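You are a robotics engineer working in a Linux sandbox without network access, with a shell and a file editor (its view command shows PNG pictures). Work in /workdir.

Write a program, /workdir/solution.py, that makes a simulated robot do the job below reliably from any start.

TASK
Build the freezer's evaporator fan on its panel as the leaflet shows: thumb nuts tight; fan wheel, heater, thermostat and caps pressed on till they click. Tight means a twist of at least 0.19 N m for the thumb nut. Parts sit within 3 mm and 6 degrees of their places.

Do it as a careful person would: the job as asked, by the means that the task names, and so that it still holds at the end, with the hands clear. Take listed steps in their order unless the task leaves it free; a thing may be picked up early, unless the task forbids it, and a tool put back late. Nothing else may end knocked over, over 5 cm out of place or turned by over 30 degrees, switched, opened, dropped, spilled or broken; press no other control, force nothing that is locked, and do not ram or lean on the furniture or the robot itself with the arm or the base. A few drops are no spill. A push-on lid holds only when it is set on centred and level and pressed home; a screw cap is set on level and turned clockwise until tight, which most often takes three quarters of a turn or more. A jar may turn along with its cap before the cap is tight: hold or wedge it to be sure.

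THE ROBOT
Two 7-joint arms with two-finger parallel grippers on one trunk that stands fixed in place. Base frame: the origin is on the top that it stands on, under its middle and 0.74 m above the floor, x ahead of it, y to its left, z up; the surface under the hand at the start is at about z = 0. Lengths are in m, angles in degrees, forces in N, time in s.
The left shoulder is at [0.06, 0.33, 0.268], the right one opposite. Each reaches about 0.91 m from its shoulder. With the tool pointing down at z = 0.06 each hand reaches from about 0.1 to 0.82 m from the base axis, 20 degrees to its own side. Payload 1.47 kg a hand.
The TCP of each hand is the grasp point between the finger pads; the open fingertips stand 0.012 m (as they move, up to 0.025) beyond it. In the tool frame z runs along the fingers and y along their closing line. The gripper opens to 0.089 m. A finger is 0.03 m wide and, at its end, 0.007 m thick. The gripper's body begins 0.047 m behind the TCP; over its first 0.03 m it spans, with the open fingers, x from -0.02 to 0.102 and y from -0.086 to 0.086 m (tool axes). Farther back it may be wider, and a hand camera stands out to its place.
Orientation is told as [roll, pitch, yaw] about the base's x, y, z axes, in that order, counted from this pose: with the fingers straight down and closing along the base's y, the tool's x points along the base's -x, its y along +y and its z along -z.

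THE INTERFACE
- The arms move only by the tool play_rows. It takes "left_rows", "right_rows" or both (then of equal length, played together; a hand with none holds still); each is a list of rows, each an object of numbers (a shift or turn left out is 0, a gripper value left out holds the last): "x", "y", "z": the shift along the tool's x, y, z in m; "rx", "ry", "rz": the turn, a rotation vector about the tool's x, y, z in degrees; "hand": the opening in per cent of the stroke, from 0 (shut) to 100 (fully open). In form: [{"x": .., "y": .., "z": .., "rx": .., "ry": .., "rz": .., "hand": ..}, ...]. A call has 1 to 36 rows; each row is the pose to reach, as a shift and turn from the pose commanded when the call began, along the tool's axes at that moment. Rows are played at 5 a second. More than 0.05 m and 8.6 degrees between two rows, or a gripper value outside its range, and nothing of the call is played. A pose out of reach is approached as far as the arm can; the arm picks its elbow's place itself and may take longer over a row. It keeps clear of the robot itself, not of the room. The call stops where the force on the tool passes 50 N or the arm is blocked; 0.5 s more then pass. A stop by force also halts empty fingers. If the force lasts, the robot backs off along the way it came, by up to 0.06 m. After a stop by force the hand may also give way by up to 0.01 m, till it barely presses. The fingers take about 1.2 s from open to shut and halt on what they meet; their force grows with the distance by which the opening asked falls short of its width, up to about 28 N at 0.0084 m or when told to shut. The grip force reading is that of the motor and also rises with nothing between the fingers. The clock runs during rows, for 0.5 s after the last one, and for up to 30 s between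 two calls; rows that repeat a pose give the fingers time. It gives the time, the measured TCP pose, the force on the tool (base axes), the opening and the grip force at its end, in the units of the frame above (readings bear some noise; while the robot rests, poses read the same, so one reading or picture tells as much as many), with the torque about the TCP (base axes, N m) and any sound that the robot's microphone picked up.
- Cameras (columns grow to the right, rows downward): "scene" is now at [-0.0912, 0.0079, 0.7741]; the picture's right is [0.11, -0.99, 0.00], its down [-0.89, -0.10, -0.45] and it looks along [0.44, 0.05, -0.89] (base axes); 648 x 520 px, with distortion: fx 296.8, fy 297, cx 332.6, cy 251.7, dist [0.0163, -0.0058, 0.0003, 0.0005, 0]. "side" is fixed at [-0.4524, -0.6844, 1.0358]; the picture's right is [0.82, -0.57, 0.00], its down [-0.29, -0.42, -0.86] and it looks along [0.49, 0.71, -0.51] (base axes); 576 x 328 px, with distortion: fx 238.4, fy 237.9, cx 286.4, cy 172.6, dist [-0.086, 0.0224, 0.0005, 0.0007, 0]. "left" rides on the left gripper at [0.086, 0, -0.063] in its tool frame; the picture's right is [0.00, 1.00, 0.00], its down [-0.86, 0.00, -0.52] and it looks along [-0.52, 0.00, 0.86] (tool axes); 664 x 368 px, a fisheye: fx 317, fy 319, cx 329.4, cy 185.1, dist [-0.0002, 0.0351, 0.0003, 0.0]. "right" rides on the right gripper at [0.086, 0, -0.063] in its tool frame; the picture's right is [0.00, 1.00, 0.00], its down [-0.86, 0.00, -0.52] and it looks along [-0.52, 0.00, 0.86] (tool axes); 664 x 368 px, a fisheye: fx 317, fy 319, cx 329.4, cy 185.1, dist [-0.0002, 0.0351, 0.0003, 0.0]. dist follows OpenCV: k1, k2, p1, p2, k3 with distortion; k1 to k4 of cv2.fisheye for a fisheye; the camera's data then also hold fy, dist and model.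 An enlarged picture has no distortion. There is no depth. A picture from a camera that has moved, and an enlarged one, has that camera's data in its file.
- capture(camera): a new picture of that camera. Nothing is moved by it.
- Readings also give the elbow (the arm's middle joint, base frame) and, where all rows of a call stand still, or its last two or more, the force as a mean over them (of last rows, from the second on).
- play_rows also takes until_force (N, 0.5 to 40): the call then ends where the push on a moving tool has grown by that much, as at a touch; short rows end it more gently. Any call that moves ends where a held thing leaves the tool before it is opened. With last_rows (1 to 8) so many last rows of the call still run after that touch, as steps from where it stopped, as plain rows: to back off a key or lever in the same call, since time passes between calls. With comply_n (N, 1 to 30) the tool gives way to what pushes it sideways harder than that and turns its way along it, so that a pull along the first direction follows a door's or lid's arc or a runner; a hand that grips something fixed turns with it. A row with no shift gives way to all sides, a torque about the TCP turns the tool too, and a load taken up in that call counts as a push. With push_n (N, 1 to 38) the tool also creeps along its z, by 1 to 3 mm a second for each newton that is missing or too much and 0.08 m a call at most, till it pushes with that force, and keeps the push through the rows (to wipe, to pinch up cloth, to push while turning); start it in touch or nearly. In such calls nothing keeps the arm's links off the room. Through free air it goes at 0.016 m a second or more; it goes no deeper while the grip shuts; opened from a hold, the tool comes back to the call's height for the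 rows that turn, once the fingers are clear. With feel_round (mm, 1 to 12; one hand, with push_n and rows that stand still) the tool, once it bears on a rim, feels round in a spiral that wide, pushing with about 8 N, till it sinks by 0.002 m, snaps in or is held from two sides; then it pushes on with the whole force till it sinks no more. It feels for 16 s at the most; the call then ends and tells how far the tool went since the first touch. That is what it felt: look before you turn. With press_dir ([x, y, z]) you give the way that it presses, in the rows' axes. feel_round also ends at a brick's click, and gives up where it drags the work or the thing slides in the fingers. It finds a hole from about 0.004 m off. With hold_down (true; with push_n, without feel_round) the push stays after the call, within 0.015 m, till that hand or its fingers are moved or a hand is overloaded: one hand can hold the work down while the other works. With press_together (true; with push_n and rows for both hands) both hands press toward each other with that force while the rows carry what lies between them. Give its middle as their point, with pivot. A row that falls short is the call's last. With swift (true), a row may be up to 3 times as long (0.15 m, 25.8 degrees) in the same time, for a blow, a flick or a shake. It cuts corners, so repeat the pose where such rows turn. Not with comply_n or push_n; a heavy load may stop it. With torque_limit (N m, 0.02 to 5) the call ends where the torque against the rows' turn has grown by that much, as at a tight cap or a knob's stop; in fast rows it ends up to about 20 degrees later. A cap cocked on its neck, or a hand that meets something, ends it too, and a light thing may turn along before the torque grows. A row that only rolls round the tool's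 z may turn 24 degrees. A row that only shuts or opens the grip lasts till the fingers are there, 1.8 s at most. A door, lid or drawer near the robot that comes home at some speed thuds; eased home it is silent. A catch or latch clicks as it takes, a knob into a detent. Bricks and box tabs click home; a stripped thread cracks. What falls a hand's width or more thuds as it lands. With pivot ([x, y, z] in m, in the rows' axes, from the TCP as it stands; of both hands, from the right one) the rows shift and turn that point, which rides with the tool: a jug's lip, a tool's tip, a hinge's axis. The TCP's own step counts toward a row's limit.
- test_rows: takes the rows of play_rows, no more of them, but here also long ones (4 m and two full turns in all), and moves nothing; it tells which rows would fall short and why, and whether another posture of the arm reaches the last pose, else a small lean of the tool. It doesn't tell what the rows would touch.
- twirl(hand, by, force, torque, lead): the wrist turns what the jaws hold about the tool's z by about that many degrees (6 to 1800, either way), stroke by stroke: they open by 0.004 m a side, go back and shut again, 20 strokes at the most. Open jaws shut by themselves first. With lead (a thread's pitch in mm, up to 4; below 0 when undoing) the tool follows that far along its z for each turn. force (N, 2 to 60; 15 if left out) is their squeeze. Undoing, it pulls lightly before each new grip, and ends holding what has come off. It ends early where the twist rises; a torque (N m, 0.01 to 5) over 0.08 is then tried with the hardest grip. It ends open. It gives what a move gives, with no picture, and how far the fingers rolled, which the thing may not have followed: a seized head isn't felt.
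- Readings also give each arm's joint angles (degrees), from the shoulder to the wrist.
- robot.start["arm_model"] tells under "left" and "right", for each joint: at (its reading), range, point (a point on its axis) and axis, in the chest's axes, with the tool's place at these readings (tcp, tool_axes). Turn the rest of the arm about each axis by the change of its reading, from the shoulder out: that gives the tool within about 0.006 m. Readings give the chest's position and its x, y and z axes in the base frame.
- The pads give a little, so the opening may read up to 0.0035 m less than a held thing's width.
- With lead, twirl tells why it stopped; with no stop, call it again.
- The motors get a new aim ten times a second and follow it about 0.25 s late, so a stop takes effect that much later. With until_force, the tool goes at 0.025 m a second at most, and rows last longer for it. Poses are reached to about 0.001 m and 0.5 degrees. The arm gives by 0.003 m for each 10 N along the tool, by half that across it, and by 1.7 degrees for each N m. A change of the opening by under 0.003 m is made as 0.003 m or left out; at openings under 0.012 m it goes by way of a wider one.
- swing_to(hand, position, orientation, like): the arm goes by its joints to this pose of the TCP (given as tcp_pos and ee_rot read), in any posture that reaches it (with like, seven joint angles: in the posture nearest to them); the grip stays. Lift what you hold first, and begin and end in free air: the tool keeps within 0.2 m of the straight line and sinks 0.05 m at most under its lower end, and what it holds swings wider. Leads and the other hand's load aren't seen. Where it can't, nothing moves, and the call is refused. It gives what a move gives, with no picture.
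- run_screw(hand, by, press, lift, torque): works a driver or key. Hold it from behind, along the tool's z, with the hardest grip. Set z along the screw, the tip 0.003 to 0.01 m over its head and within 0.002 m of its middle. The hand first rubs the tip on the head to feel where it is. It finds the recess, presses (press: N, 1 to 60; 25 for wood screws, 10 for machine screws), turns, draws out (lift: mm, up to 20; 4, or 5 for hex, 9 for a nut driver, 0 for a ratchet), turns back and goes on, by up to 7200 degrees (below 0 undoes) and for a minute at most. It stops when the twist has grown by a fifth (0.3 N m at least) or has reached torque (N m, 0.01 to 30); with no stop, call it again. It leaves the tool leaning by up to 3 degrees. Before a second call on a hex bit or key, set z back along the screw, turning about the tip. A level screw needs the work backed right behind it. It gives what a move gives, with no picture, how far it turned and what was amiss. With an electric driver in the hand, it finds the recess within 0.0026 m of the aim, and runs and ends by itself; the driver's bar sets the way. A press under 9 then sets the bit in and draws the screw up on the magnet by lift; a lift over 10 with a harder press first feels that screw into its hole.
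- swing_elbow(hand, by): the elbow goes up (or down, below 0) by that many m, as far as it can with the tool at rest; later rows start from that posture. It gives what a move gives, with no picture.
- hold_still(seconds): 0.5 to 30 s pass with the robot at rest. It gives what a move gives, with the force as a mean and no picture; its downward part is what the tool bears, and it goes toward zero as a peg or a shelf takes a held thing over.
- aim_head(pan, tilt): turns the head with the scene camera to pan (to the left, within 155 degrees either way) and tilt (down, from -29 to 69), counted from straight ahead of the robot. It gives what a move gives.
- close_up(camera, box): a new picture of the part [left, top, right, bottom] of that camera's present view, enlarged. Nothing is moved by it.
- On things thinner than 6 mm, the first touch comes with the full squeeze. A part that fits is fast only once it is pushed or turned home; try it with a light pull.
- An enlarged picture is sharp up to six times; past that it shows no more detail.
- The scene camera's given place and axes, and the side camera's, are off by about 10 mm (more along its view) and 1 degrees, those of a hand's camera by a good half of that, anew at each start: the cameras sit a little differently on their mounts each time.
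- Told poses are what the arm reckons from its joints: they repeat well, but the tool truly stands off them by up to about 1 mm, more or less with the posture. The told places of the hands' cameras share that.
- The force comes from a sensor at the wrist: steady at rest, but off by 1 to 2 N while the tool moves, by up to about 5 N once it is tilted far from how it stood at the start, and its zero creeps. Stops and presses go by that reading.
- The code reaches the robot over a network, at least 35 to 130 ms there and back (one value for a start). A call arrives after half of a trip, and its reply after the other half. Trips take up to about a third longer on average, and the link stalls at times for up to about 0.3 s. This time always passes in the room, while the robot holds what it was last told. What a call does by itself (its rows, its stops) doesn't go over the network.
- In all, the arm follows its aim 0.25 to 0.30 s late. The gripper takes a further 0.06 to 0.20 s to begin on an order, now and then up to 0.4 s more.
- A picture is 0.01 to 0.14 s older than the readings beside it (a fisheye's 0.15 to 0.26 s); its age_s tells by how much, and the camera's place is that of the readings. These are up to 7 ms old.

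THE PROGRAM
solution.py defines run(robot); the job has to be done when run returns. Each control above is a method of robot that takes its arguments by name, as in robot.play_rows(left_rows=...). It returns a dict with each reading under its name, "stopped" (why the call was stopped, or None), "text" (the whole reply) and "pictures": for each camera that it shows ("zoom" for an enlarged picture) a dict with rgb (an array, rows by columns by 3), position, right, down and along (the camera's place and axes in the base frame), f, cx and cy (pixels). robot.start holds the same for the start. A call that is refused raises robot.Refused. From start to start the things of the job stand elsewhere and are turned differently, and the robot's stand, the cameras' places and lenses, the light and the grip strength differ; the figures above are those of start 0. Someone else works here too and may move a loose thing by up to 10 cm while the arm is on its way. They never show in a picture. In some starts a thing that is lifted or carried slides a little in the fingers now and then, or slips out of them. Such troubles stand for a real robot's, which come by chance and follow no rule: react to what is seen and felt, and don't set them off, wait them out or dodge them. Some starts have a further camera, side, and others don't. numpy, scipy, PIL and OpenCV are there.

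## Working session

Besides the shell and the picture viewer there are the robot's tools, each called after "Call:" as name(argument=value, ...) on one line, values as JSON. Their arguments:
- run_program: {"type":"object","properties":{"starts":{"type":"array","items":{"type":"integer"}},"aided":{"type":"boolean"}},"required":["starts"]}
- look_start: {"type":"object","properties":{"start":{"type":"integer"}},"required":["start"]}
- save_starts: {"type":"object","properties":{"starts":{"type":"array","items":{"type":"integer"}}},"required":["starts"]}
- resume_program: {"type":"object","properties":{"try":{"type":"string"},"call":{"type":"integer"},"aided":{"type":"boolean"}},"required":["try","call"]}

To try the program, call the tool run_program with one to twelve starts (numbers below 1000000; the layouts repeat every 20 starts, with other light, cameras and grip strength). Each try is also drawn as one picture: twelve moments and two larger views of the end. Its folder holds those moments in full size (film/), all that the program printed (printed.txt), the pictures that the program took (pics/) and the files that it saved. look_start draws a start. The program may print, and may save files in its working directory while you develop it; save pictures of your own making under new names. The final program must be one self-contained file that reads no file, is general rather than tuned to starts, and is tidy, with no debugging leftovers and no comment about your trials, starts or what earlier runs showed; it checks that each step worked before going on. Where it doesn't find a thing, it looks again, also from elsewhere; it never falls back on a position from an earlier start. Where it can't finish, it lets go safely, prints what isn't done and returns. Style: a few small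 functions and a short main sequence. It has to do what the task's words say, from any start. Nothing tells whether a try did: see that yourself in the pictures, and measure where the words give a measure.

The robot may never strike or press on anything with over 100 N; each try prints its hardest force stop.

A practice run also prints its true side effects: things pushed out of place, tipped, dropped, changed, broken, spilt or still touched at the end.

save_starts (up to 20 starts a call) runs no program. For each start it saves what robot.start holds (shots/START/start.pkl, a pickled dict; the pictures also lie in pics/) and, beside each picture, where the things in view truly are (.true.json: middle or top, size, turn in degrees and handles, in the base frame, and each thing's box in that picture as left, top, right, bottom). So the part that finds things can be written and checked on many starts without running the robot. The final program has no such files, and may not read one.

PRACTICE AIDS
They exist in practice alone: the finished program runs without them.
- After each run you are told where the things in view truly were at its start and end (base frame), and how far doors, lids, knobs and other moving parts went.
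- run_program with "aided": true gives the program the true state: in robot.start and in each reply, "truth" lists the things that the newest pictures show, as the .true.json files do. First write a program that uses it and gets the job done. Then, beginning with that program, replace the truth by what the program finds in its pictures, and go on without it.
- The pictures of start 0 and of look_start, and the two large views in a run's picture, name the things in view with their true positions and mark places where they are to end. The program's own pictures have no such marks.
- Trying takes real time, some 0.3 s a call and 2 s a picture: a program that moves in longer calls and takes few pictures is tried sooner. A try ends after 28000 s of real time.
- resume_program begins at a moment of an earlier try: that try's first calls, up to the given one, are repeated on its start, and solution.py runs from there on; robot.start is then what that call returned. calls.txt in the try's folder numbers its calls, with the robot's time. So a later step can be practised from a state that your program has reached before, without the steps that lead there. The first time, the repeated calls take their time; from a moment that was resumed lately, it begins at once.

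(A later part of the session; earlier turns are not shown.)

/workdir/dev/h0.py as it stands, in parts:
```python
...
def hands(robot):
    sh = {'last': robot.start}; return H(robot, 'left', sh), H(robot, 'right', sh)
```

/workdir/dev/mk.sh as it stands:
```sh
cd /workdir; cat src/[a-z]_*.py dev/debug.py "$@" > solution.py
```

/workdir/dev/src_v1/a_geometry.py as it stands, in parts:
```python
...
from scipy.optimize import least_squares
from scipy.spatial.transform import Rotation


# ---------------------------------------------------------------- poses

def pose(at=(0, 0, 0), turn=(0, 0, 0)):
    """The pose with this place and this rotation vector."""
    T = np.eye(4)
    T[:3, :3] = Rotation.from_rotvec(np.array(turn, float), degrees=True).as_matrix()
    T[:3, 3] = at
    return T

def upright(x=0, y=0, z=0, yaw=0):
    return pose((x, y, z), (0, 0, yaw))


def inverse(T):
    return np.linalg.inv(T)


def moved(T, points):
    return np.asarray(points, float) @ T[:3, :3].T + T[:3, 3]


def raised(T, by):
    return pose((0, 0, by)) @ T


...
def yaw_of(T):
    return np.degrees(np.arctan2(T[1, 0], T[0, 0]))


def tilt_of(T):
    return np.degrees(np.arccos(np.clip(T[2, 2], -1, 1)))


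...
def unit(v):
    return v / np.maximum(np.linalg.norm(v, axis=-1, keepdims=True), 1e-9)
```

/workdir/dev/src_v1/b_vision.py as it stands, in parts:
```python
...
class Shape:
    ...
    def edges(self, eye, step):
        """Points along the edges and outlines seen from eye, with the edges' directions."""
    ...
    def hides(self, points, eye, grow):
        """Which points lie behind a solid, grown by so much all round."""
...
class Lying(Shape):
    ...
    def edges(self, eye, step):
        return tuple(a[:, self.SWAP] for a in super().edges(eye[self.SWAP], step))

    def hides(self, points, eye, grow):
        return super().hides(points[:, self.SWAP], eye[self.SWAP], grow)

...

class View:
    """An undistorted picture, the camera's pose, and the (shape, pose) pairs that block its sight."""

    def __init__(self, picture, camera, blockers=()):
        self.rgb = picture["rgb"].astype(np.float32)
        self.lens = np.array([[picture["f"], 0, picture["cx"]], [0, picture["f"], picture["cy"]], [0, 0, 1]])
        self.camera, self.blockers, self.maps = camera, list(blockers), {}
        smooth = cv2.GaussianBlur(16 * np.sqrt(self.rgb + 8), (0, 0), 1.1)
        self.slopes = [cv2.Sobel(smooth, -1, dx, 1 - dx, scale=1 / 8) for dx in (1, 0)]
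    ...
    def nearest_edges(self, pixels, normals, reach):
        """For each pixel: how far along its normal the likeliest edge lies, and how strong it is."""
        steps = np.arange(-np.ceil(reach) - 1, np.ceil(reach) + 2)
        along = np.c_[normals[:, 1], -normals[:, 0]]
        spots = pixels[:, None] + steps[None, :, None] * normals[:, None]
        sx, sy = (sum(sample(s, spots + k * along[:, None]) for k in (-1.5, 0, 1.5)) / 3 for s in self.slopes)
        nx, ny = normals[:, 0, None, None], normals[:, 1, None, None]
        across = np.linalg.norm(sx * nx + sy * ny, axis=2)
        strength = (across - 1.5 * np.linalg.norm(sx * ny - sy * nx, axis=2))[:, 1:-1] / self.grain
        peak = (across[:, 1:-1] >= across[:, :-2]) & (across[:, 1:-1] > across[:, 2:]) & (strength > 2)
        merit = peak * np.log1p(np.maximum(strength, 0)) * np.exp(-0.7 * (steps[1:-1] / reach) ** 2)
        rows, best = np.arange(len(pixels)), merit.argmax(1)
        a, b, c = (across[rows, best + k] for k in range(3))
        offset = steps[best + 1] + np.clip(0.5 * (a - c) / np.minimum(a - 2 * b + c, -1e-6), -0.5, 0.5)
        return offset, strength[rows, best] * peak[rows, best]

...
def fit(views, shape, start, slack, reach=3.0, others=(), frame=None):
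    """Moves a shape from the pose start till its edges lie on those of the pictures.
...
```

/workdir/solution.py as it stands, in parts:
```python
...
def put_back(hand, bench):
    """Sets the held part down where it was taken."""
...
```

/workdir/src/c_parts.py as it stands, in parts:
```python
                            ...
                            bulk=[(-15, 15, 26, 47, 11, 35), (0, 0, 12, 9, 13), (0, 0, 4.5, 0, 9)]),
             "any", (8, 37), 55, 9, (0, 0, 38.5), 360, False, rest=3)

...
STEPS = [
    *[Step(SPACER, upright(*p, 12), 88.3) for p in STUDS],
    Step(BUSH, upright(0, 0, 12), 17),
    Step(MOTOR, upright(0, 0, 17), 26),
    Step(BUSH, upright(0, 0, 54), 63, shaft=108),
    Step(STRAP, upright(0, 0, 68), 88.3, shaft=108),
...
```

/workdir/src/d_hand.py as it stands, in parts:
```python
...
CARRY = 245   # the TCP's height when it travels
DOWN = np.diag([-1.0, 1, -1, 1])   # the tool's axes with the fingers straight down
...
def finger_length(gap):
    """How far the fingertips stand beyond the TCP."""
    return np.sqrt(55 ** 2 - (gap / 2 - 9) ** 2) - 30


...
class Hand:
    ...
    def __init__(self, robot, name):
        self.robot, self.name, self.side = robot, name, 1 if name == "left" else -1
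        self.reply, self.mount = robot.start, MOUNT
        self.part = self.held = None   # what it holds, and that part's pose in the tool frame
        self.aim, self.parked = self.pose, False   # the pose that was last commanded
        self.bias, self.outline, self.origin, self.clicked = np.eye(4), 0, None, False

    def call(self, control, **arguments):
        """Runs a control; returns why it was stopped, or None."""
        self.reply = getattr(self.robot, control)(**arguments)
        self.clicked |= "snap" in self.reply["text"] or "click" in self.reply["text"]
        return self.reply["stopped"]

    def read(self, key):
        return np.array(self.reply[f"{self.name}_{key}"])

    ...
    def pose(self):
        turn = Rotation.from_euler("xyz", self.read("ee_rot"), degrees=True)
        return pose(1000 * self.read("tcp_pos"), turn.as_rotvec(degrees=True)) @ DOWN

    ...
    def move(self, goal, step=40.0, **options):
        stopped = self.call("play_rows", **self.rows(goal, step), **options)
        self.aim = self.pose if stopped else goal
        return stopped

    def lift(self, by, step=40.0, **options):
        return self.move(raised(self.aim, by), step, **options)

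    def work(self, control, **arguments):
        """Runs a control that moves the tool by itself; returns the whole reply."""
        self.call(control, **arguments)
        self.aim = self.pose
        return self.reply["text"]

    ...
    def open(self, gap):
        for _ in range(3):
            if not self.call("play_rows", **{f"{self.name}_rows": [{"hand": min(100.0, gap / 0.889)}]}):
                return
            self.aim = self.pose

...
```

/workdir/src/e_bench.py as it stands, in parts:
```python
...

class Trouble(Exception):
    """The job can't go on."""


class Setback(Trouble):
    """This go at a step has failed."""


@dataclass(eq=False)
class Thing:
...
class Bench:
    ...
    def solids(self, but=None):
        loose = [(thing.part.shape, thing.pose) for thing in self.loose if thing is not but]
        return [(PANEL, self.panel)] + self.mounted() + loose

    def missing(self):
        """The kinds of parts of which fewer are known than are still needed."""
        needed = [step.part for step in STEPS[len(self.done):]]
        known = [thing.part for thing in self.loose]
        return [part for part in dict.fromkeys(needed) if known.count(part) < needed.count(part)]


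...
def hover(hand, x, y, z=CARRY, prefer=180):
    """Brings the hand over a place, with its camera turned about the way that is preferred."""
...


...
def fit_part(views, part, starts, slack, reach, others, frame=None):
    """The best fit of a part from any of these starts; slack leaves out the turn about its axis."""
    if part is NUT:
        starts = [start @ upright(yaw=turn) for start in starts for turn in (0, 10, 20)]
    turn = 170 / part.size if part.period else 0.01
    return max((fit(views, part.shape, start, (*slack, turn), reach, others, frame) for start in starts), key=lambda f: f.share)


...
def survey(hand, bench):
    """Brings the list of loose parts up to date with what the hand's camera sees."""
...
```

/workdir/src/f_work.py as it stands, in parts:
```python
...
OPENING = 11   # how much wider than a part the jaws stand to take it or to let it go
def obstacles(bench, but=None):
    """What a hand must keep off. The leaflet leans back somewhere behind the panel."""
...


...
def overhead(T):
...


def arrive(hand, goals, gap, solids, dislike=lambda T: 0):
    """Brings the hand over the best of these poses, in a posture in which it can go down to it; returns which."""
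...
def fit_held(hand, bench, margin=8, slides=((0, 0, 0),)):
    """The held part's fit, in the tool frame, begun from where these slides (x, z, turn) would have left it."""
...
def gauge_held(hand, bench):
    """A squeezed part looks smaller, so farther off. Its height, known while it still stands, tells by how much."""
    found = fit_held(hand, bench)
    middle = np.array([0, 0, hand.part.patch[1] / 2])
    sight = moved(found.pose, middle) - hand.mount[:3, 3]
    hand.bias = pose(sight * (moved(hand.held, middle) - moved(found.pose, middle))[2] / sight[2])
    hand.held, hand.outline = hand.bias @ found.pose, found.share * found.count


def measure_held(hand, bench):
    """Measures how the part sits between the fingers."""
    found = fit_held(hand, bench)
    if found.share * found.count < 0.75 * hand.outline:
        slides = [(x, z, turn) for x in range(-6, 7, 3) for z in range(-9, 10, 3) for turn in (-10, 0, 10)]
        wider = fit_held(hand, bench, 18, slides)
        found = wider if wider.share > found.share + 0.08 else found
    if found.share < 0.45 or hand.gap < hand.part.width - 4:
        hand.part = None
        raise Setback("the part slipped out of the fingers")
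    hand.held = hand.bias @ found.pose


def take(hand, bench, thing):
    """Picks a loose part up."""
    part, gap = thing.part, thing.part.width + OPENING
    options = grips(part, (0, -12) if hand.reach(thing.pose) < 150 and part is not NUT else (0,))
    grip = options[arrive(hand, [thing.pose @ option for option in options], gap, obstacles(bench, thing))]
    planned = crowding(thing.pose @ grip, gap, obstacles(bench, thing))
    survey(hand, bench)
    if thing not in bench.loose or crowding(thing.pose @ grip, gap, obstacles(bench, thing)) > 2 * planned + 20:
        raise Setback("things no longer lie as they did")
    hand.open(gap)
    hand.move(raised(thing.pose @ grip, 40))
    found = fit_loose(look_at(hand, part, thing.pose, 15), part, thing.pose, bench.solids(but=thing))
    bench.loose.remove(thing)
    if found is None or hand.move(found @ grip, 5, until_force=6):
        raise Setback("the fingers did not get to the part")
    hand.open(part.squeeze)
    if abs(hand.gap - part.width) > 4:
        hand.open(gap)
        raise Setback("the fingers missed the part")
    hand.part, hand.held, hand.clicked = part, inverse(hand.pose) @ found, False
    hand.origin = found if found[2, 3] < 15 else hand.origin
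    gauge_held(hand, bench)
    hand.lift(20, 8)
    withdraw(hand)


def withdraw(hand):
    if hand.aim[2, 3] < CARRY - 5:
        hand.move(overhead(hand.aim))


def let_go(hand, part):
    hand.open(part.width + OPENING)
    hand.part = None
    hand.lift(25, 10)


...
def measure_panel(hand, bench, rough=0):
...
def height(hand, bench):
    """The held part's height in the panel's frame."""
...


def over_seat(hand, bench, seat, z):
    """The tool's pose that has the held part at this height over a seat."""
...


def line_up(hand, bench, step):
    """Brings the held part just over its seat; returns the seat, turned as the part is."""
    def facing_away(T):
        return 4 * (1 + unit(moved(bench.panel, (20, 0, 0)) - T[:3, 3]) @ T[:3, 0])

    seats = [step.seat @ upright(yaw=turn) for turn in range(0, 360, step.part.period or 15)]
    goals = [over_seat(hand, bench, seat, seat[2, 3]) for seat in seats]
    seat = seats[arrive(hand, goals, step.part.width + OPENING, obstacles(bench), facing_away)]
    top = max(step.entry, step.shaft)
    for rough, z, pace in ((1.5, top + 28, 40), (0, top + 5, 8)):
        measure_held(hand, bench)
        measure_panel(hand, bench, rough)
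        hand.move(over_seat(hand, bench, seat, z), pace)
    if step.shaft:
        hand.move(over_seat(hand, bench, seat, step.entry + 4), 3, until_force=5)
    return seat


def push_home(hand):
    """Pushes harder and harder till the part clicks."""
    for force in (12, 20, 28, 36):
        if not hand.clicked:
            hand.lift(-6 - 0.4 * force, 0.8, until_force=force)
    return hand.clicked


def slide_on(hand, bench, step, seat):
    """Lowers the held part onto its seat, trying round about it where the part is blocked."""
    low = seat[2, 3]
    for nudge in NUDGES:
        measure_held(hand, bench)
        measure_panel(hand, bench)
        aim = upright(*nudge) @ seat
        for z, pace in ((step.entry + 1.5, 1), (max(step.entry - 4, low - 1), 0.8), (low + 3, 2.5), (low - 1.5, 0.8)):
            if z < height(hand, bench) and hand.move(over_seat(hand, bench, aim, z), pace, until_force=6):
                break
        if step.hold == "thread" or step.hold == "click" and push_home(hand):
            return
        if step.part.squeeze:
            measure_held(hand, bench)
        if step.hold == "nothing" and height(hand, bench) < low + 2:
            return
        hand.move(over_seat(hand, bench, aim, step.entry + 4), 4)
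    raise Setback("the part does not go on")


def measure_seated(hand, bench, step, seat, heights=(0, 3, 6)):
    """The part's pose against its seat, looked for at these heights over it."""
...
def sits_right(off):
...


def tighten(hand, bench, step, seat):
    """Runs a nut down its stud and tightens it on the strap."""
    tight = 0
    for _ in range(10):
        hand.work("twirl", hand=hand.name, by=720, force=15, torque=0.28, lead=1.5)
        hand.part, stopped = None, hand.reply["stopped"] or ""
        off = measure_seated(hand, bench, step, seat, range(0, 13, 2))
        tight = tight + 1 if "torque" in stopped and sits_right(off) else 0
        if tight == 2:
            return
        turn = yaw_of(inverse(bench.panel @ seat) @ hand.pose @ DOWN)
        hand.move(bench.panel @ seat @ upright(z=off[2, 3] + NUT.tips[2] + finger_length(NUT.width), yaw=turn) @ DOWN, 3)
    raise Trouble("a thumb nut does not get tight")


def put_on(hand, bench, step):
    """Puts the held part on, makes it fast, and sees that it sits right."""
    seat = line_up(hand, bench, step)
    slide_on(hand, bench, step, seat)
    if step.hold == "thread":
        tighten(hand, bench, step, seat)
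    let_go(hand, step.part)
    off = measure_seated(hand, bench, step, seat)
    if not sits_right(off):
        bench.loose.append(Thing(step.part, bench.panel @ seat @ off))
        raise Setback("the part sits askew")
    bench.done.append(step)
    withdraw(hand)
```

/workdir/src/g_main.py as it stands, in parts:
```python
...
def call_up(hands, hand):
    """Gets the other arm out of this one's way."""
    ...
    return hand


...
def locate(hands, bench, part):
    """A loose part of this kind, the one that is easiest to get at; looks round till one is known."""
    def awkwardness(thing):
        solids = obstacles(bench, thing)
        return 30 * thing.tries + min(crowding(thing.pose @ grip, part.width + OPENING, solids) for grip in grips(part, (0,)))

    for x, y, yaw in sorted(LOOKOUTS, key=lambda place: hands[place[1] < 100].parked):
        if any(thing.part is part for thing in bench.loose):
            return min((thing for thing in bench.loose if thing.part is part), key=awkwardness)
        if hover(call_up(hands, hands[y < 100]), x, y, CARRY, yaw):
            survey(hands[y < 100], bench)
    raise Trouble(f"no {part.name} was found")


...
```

```bash
cd /workdir; rm -rf dev/src_v2; cp -r src dev/src_v2; python3 - <<'EOF'
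import re
def sub(f,a,b,n=1):
    s=open(f).read(); assert s.count(a)>=1,(f,a); open(f,'w').write(s.replace(a,b) if n==0 else s.replace(a,b,n))
# troubles move to the top, the hand raises them
sub('src/e_bench.py','''class Trouble(Exception):
    """The job can't go on."""


class Setback(Trouble):
    """This go at a step has failed."""


''','')
sub('src/a_geometry.py','''from scipy.spatial.transform import Rotation

''','''from scipy.spatial.transform import Rotation


class Trouble(Exception):
    """The job can't go on."""


class Setback(Trouble):
    """This go at a step has failed."""

''')
sub('src/d_hand.py','''        return self.reply["stopped"]
''','''        if self.part and self.gap < max(self.part.width / 2, self.part.squeeze + 0.5):
            self.part, self.aim = None, self.pose
            raise Setback("the part slipped out of the fingers")
        return self.reply["stopped"]
''')
sub('src/d_hand.py','self.bias, self.outline, self.origin, self.clicked = np.eye(4), 0, None, False','self.bias, self.gauged, self.origin, self.clicked = np.eye(4), None, None, False')
sub('src/c_parts.py','"any", (8, 37), 55, 9, (0, 0, 38.5), 360','"any", (8, 37), 55, 4.9, (0, 0, 54), 360')
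sub('src/e_bench.py','''    return max((fit(views, part.shape, start, (*slack, turn), reach, others, frame) for start in starts), key=lambda f: f.share)
''','''    return max((fit(views, part.shape, start, (*slack, turn), reach, others, frame) for start in starts), key=merit)
''')
sub('src/b_vision.py','''class View:''','''def merit(found):
    """Edge points that were found speak for a fit, those that weren't against it."""
    return found.count * (found.share - 0.3)


class View:''')
sub('src/b_vision.py','''        merit = peak''','''        worth = peak''')
sub('src/b_vision.py','merit.argmax(1)','worth.argmax(1)')
f='src/f_work.py'
sub(f,'''hand.held, hand.outline = hand.bias @ found.pose, found.share * found.count''','''hand.held, hand.gauged = hand.bias @ found.pose, found''')
s=open(f).read()
a=s.index('def measure_held'); b=s.index('def take(')
s=s[:a]+'''def measure_held(hand, bench):
    """Measures how the part sits between the fingers, unless too much of it is hidden; tells whether it could."""
    found = fit_held(hand, bench)
    if found.count < 0.4 * hand.gauged.count:
        return False
    if found.share < 0.8 * hand.gauged.share:
        slides = [(x, z, turn) for x in range(-6, 7, 3) for z in range(-9, 10, 3) for turn in (-10, 0, 10)]
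        wider = fit_held(hand, bench, 18, slides)
        found = wider if wider.share > found.share + 0.08 else found
    if found.share > 0.45:
        hand.held = hand.bias @ found.pose
    return found.share > 0.45


'''+s[b:]
s=s.replace('''    if abs(hand.gap - part.width) > 4:''','''    if not max(part.width - 4, part.squeeze + 0.5) < hand.gap < part.width + 4:''')
s=s.replace('''    if hand.aim[2, 3] < CARRY - 5:
        hand.move(overhead(hand.aim))
''','''    for _ in range(3):
        if hand.aim[2, 3] < CARRY - 5:
            hand.move(overhead(hand.aim))
''')
s=s.replace('''    hand.open(part.width + OPENING)
    hand.part = None
    hand.lift(25, 10)''','''    hand.part = None
    hand.open(part.width + OPENING)
    hand.lift(25, 10)''')
a=s.index('def line_up'); b=s.index('def push_home')
s=s[:a]+'''def hidden_share(hand, tool, solids):
    """How much of the held part the camera wouldn't see with the tool in this pose."""
    eye, T = (tool @ hand.mount)[:3, 3], tool @ hand.held
    points = hand.part.shape.edges(moved(inverse(T), eye), hand.part.size / 6)[0]
    points = moved(T, points[~hand.part.shape.hides(points, moved(inverse(T), eye), -0.2)])
    return np.any([shape.hides(moved(inverse(place), points), moved(inverse(place), eye), 1.5) for shape, place in solids], axis=0).mean()


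def line_up(hand, bench, step):
    """Brings the held part just over its seat; returns the seat, turned as the part is."""
    def blindness(T):
        facing_away = 1 + unit(moved(bench.panel, (20, 0, 0)) - T[:3, 3]) @ T[:3, 0]
        return 4 * facing_away + 80 * hidden_share(hand, raised(T, top - step.seat[2, 3] + 2), bench.solids())

    top = max(step.entry, step.shaft)
    seats = [step.seat @ upright(yaw=turn) for turn in range(0, 360, step.part.period or 10)]
    goals = [over_seat(hand, bench, seat, seat[2, 3]) for seat in seats]
    seat = seats[arrive(hand, goals, step.part.width + OPENING, obstacles(bench), blindness)]
    for rough, z, pace, guard in ((1.5, top + 28, 40, {}), (0, top + 5, 8, {"until_force": 6})):
        if not measure_held(hand, bench) and rough or tilt_of(hand.held) < 170:
            raise Setback("the part has shifted too far in the fingers")
        measure_panel(hand, bench, rough)
        if hand.move(over_seat(hand, bench, seat, z), pace, **guard):
            raise Setback("something is in the way")
    if step.shaft:
        hand.move(over_seat(hand, bench, seat, step.entry + 4), 3, until_force=5)
    return seat


'''+s[b:]
s=s.replace('''        hand.work("twirl", hand=hand.name, by=720, force=15, torque=0.28, lead=1.5)
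        hand.part, stopped = None, hand.reply["stopped"] or ""
''','''        stopped = hand.work("twirl", hand=hand.name, by=720, force=15, torque=0.28, lead=1.5) or ""
''').replace('''    tight = 0
''','''    hand.part, tight = None, 0
''')
a=s.index('def put_on')
s=s[:a]+'''def press_down(hand, bench, step, seat):
    """Presses a rubber part home with the fingertips."""
    hand.open(8)
    turn = yaw_of(inverse(bench.panel @ seat) @ hand.pose @ DOWN)
    touch = bench.panel @ seat @ upright(z=step.part.patch[1] + finger_length(8), yaw=turn) @ DOWN
    hand.move(raised(touch, 12), 4, until_force=6)
    hand.move(raised(touch, -6), 1.5, until_force=14)
    hand.lift(18, 6)
    hand.open(step.part.width + OPENING)


def put_on(hand, bench, step):
    """Puts the held part on, makes it fast, and sees that it sits right."""
    seat = line_up(hand, bench, step)
    slide_on(hand, bench, step, seat)
    if step.hold == "thread":
        tighten(hand, bench, step, seat)
    let_go(hand, step.part)
    off = measure_seated(hand, bench, step, seat)
    if step.part.squeeze and (off[2, 3] > 1.3 or tilt_of(off) > 2):
        press_down(hand, bench, step, seat)
        off = measure_seated(hand, bench, step, seat)
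    if not sits_right(off):
        bench.loose.append(Thing(step.part, bench.panel @ seat @ off, tries=-10))
        raise Setback("the part sits askew")
    bench.done.append(step)
    withdraw(hand)
'''
s=s.replace("if step.hold == \"nothing\" and height(hand, bench) < low + 2:","if step.hold == \"nothing\" and height(hand, bench) < low + 2.5:")
open(f,'w').write(s)
sub('src/d_hand.py','''        """Runs a control that moves the tool by itself; returns the whole reply."""
        self.call(control, **arguments)
        self.aim = self.pose
        return self.reply["text"]''','''        """Runs a control that moves the tool by itself; returns why it was stopped, or None."""
        stopped = self.call(control, **arguments)
        self.aim = self.pose
        return stopped''')
sub('src/g_main.py','''        if any(thing.part is part for thing in bench.loose):
            return min((thing for thing in bench.loose if thing.part is part), key=awkwardness)
        if hover(call_up(hands, hands[y < 100]), x, y, CARRY, yaw):
            survey(hands[y < 100], bench)
    raise Trouble(f"no {part.name} was found")
''','''        if not bench.known(part) and hover(call_up(hands, hands[y < 100]), x, y, CARRY, yaw):
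            survey(hands[y < 100], bench)
    if not bench.known(part):
        raise Trouble(f"no {part.name} was found")
    return min(bench.known(part), key=awkwardness)
''')
sub('src/e_bench.py','''    def missing(self):
        """The kinds of parts of which fewer are known than are still needed."""
        needed = [step.part for step in STEPS[len(self.done):]]
        known = [thing.part for thing in self.loose]
        return [part for part in dict.fromkeys(needed) if known.count(part) < needed.count(part)]
''','''    def known(self, part):
        return [thing for thing in self.loose if thing.part is part]

    def missing(self):
        """The kinds of parts of which fewer are known than are still needed."""
        needed = [step.part for step in STEPS[len(self.done):]]
        return [part for part in dict.fromkeys(needed) if len(self.known(part)) < needed.count(part)]
''')
EOF
grep -n "def clear" -A10 src/g_main.py; sh dev/mk.sh dev/e9.py; python3 -m pyflakes solution.py 2>&1 | head; grep -n "NEW" runs/024*/log.txt | awk '{print $1,$4,$5,$6,$7,$8,$9,$10,$11,$12,$13,$14}' | sed 's/runs.024_//; s/.log.txt:[0-9]*://' | head -100
```

```text
55:def clear(hand, bench):
56-    """Gets the hand up and empty."""
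57-    withdraw(hand)
58-    if hand.part:
59-        try:
60-            put_back(hand, bench)
61-        except Setback:
62-            withdraw(hand)
63-
64-
65-def run(robot):
python3.13: No module named pyflakes
start0[13 guard 0.88/613 [ 425.4 -237.7 5.3] [34. 35. 33.] 93.0 
start0[13 heater 0.87/116 [ 418.3 -379.1 10.6] [105. 89. 69.] 93.0 
start0[13 fan wheel 0.93/200 [ 269.9 -212.9 4.7] [213. 206. 187.] 93.0
start0[13 thermostat 0.91/44 [ 293.4 -396.8 3.5] [161. 95. 31.] 93.0 
start0[13 grommet 0.97/40 [ 249.6 -358.8 3.9] [151. 52. 39.] 93.0 
start0[13 grommet 0.98/41 [ 238.2 -291.2 3.9] [172. 63. 47.] 93.0 
start0[13 grommet 0.98/41 [ 410.3 -336. 3.9] [117. 42. 31.] 93.0 
start0[13 grommet 0.95/41 [ 311.5 -339.5 3.9] [118. 40. 30.] 93.0 
start0[24 strap 0.94/142 [234.2 339. 3.8] [ 69. 98. 148.] 94.0 
start0[24 motor 0.80/299 [364.7 317.9 6.9] [112. 107. 102.] 94.0  
start0[24 thumb nut 0.89/47 [283.2 455.4 3.6] [90. 69. 21.] 94.0 
start0[24 thumb nut 0.89/47 [227.3 453.6 3.9] [142. 104. 33.] 94.0 
start0[24 bush 0.94/54 [342.6 402.2 3.6] [26. 25. 24.] 94.0  
start0[24 bush 0.96/53 [340.9 460.2 3.7] [25. 24. 24.] 94.0  
start0[24 cap 0.89/66 [290.9 280.6 4.3] [221. 206. 185.] 94.0  
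start0[24 cap 0.89/65 [289.6 325.4 4.3] [208. 192. 172.] 94.0  
start0[24 cap 0.86/63 [288.3 370.4 4.2] [197. 183. 163.] 94.0  
start0[24 cap 0.85/61 [257.1 411.3 4.1] [198. 185. 166.] 94.0  
start0[24 spacer 0.98/56 [400.5 463.6 4.3] [144. 136. 123.] 94.0  
start0[24 spacer 0.93/60 [402.1 408.8 4.2] [118. 114. 101.] 94.0  
start0[172 motor 0.81/290 [364.4 324.9 7. ] [252. 244. 238.] 103.0 
start0[172 thumb nut 0.77/47 [280.3 461.1 3.9] [204. 151. 47.] 103.0 
start0[172 thumb nut 0.77/47 [224.5 458.7 3.9] [155. 113. 35.] 103.0 
start0[172 cap 0.91/58 [289.1 331.6 4.1] [245. 229. 206.] 103.0  
start0[181 cap 0.89/66 [290.8 286.5 4.3] [221. 207. 186.] 94.0  
start1[13 guard 0.90/623 [ 425.7 -240.4 5.4] [39. 42. 46.] 111.0 
start1[13 heater 0.75/116 [ 417. -381.8 11.3] [137. 123. 104.] 111.0 
start1[13 fan wheel 0.94/199 [ 270.4 -213.9 3.7] [226. 230. 232.] 111.0
start1[13 thermostat 0.84/45 [ 373.6 -341.9 3.5] [149. 95. 32.] 111.0 
start1[13 grommet 0.98/41 [ 258.8 -297.8 3.8] [174. 67. 57.] 111.0 
start1[13 grommet 0.98/41 [ 333.5 -336.3 3.9] [124. 46. 37.] 111.0 
start1[13 grommet 0.97/40 [ 306.7 -300.1 3.9] [142. 54. 45.] 111.0 
start1[13 grommet 0.97/39 [ 309.2 -384.2 3.9] [133. 51. 43.] 111.0 
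start1[24 strap 0.82/142 [265.8 326.1 3. ] [ 64. 120. 205.] 112.0
start1[24 motor 0.82/278 [396.1 301.8 6.5] [ 86. 103. 112.] 112.0 
start1[24 thumb nut 0.94/47 [261.6 440.5 3.6] [101. 94. 36.] 112.0 
start1[24 thumb nut 0.94/47 [317.4 440.8 3.8] [90. 84. 33.] 112.0 
start1[24 bush 0.91/54 [375.7 386.5 3.6] [24. 31. 35.] 112.0  
start1[24 bush 0.96/52 [375.3 444.3 3.6] [20. 26. 30.] 112.0  
start1[24 cap 0.88/65 [321. 311.1 4.1] [197. 220. 225.] 112.0  
start1[24 cap 0.95/64 [321.2 266.2 4.2] [212. 236. 243.] 112.0  
start1[24 cap 0.87/63 [320.8 355.9 4.1] [180. 202. 207.] 112.0  
start1[24 cap 0.80/61 [290.5 397.5 4.1] [182. 206. 212.] 112.0  
start1[24 spacer 1.00/60 [435.4 391.8 4.2] [151. 172. 175.] 112.0  
start1[24 spacer 0.95/56 [435.1 446.7 4. ] [133. 151. 155.] 112.0 
start1[234 thumb nut 0.93/46 [317. 442.1 3.4] [151. 135. 52.] 129.0 
start1[234 bush 0.91/56 [375.1 445.4 3.6] [40. 49. 55.] 129.0  
start1[234 cap 0.92/65 [290.3 398.8 4.2] [238. 255. 254.] 129.0  
start1[238 cap 0.75/57 [321.2 267.2 4.3] [231. 255. 255.] 116.0  
start1[240 strap 0.67/136 [281. 351.8 3.6] [31. 40. 50.] 111.0  
start1[240 cap 0.73/63 [290.3 398.1 4. ] [197. 223. 230.] 111.0 
start1[253 cap 0.88/51 [321.7 312.6 4.1] [206. 209. 206.] 115.0  
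start2[13 guard 0.89/617 [ 424.4 -240. 5.2] [36. 40. 40.] 103.0 
start2[13 heater 0.85/116 [ 415.4 -381.5 10.8] [111. 98. 80.] 103.0 
start2[13 fan wheel 0.95/199 [ 269.2 -213. 4.6] [231. 233. 223.] 103.0
start2[13 thermostat 0.89/46 [ 239.1 -349.3 3.4] [187. 116. 42.] 103.0 
start2[13 grommet 0.98/41 [ 371.9 -337.9 3.9] [114. 41. 31.] 103.0 
start2[13 grommet 1.00/39 [ 276.6 -388.3 3.8] [141. 53. 41.] 103.0 
start2[13 grommet 1.00/39 [ 316.5 -396.5 4. ] [121. 45. 35.] 103.0
start2[13 grommet 0.97/40 [ 292. -333.3 3.9] [147. 58. 45.] 103.0 
start2[24 strap 0.99/137 [232.5 306.6 3.5] [ 68. 102. 157.] 92.0 
start2[24 motor 0.81/301 [355.3 257.3 7.9] [197. 201. 203.] 92.0  
start2[24 thumb nut 0.89/47 [250.8 420.1 3.7] [105. 84. 28.] 92.0 
start2[24 thumb nut 0.96/47 [305.7 409.7 3.8] [87. 71. 23.] 92.0 
start2[24 bush 0.93/58 [352.2 344.6 3.7] [30. 31. 32.] 92.0  
start2[24 bush 0.91/54 [363.2 401.7 3.5] [21. 23. 24.] 92.0  
start2[24 cap 0.89/66 [283.9 281.3 4.3] [201. 201. 191.] 92.0  
start2[24 cap 0.85/65 [292.5 325.5 4.2] [180. 181. 171.] 92.0  
start2[24 cap 0.85/67 [275.4 237.2 4.2] [216. 217. 209.] 92.0  
start2[24 cap 0.84/63 [270.9 372.3 4.1] [180. 180. 170.] 92.0  
start2[24 spacer 0.93/60 [422.4 392.1 4.2] [126. 129. 122.] 92.0  
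start2[24 spacer 0.98/64 [412. 338.2 4.1] [153. 153. 143.] 92.0  
start2[129 bush 0.91/54 [363.2 401.4 3.6] [21. 22. 23.] 89.0  
start2[146 bush 0.94/54 [363.1 401.8 3.6] [23. 24. 26.] 95.0  
start2[163 bush 0.91/54 [363.4 402.4 3.6] [21. 22. 23.] 90.0  
start2[180 bush 0.91/54 [363.3 402.3 3.6] [23. 25. 26.] 98.0  
start2[197 bush 0.93/54 [363.4 401.7 3.7] [24. 26. 27.] 99.0  
start2[214 bush 0.91/54 [363.3 402.1 3.5] [23. 25. 26.] 96.0  
start4[13 guard 0.86/613 [ 425.4 -240.9 5.7] [33. 36. 39.] 100.0 
start4[13 heater 0.83/116 [ 416. -382.6 11.3] [101. 91. 75.] 100.0 
start4[13 fan wheel 0.94/199 [ 270.3 -213.4 4.9] [215. 223. 221.] 100.0
start4[13 thermostat 0.89/45 [ 315.5 -326.3 3.8] [142. 90. 33.] 100.0 
start4[13 grommet 0.98/41 [ 236.8 -316.5 3.9] [149. 57. 46.] 100.0 
start4[13 grommet 0.98/41 [ 269.6 -340.9 3.9] [138. 52. 44.] 100.0 
start4[13 grommet 0.97/39 [ 394.6 -348.3 3.9] [98. 36. 29.] 100.0 
start4[13 grommet 0.97/39 [ 306.2 -380.3 4. ] [112. 44. 37.] 100.0
start4[24 strap 0.98/139 [215.1 319.7 3.1] [ 72. 108. 173.] 100.0 
start4[24 motor 0.78/289 [345.2 294.2 7.7] [181. 182. 189.] 100.0  
start4[24 thumb nut 0.98/47 [267.6 434.6 3.7] [109. 88. 31.] 100.0 
start4[24 thumb nut 0.91/47 [211.8 434.6 4. ] [136. 108. 39.] 100.0
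start4[24 bush 0.89/54 [325.5 379.4 3.9] [32. 33. 35.] 100.0  
start4[24 bush 0.92/52 [325.7 437.6 4. ] [28. 29. 32.] 100.0 
start4[24 cap 0.88/65 [270.4 259.4 4. ] [235. 233. 226.] 100.0 
start4[24 cap 0.84/61 [270.5 349.4 4. ] [192. 190. 183.] 100.0 
start4[24 cap 0.85/60 [240.4 391.5 4. ] [201. 201. 193.] 100.0 
start4[24 cap 0.92/64 [270.4 304.4 3.9] [205. 203. 195.] 100.0  
start4[24 spacer 0.93/59 [385.5 384.4 4.1] [143. 145. 138.] 100.0  
start4[24 spacer 0.93/56 [385.7 439.7 3.9] [142. 145. 140.] 100.0  
start4[152 bush 0.96/52 [370.8 442.8 3.8] [27. 28. 31.] 97.0  
```

```bash
cd /workdir; python3 - <<'EOF'
f='src/g_main.py'
s=open(f).read()
s=s.replace('''    withdraw(hand)
    if hand.part:
        try:
            put_back(hand, bench)
        except Setback:
            withdraw(hand)
''','''    try:
        withdraw(hand)
        if hand.part:
            put_back(hand, bench)
    except Setback:
        withdraw(hand)
''')
open(f,'w').write(s)
EOF
sh dev/mk.sh dev/e9.py; python3 -c "
import ast;ast.parse(open('solution.py').read())"
```

```text
(no output)
```

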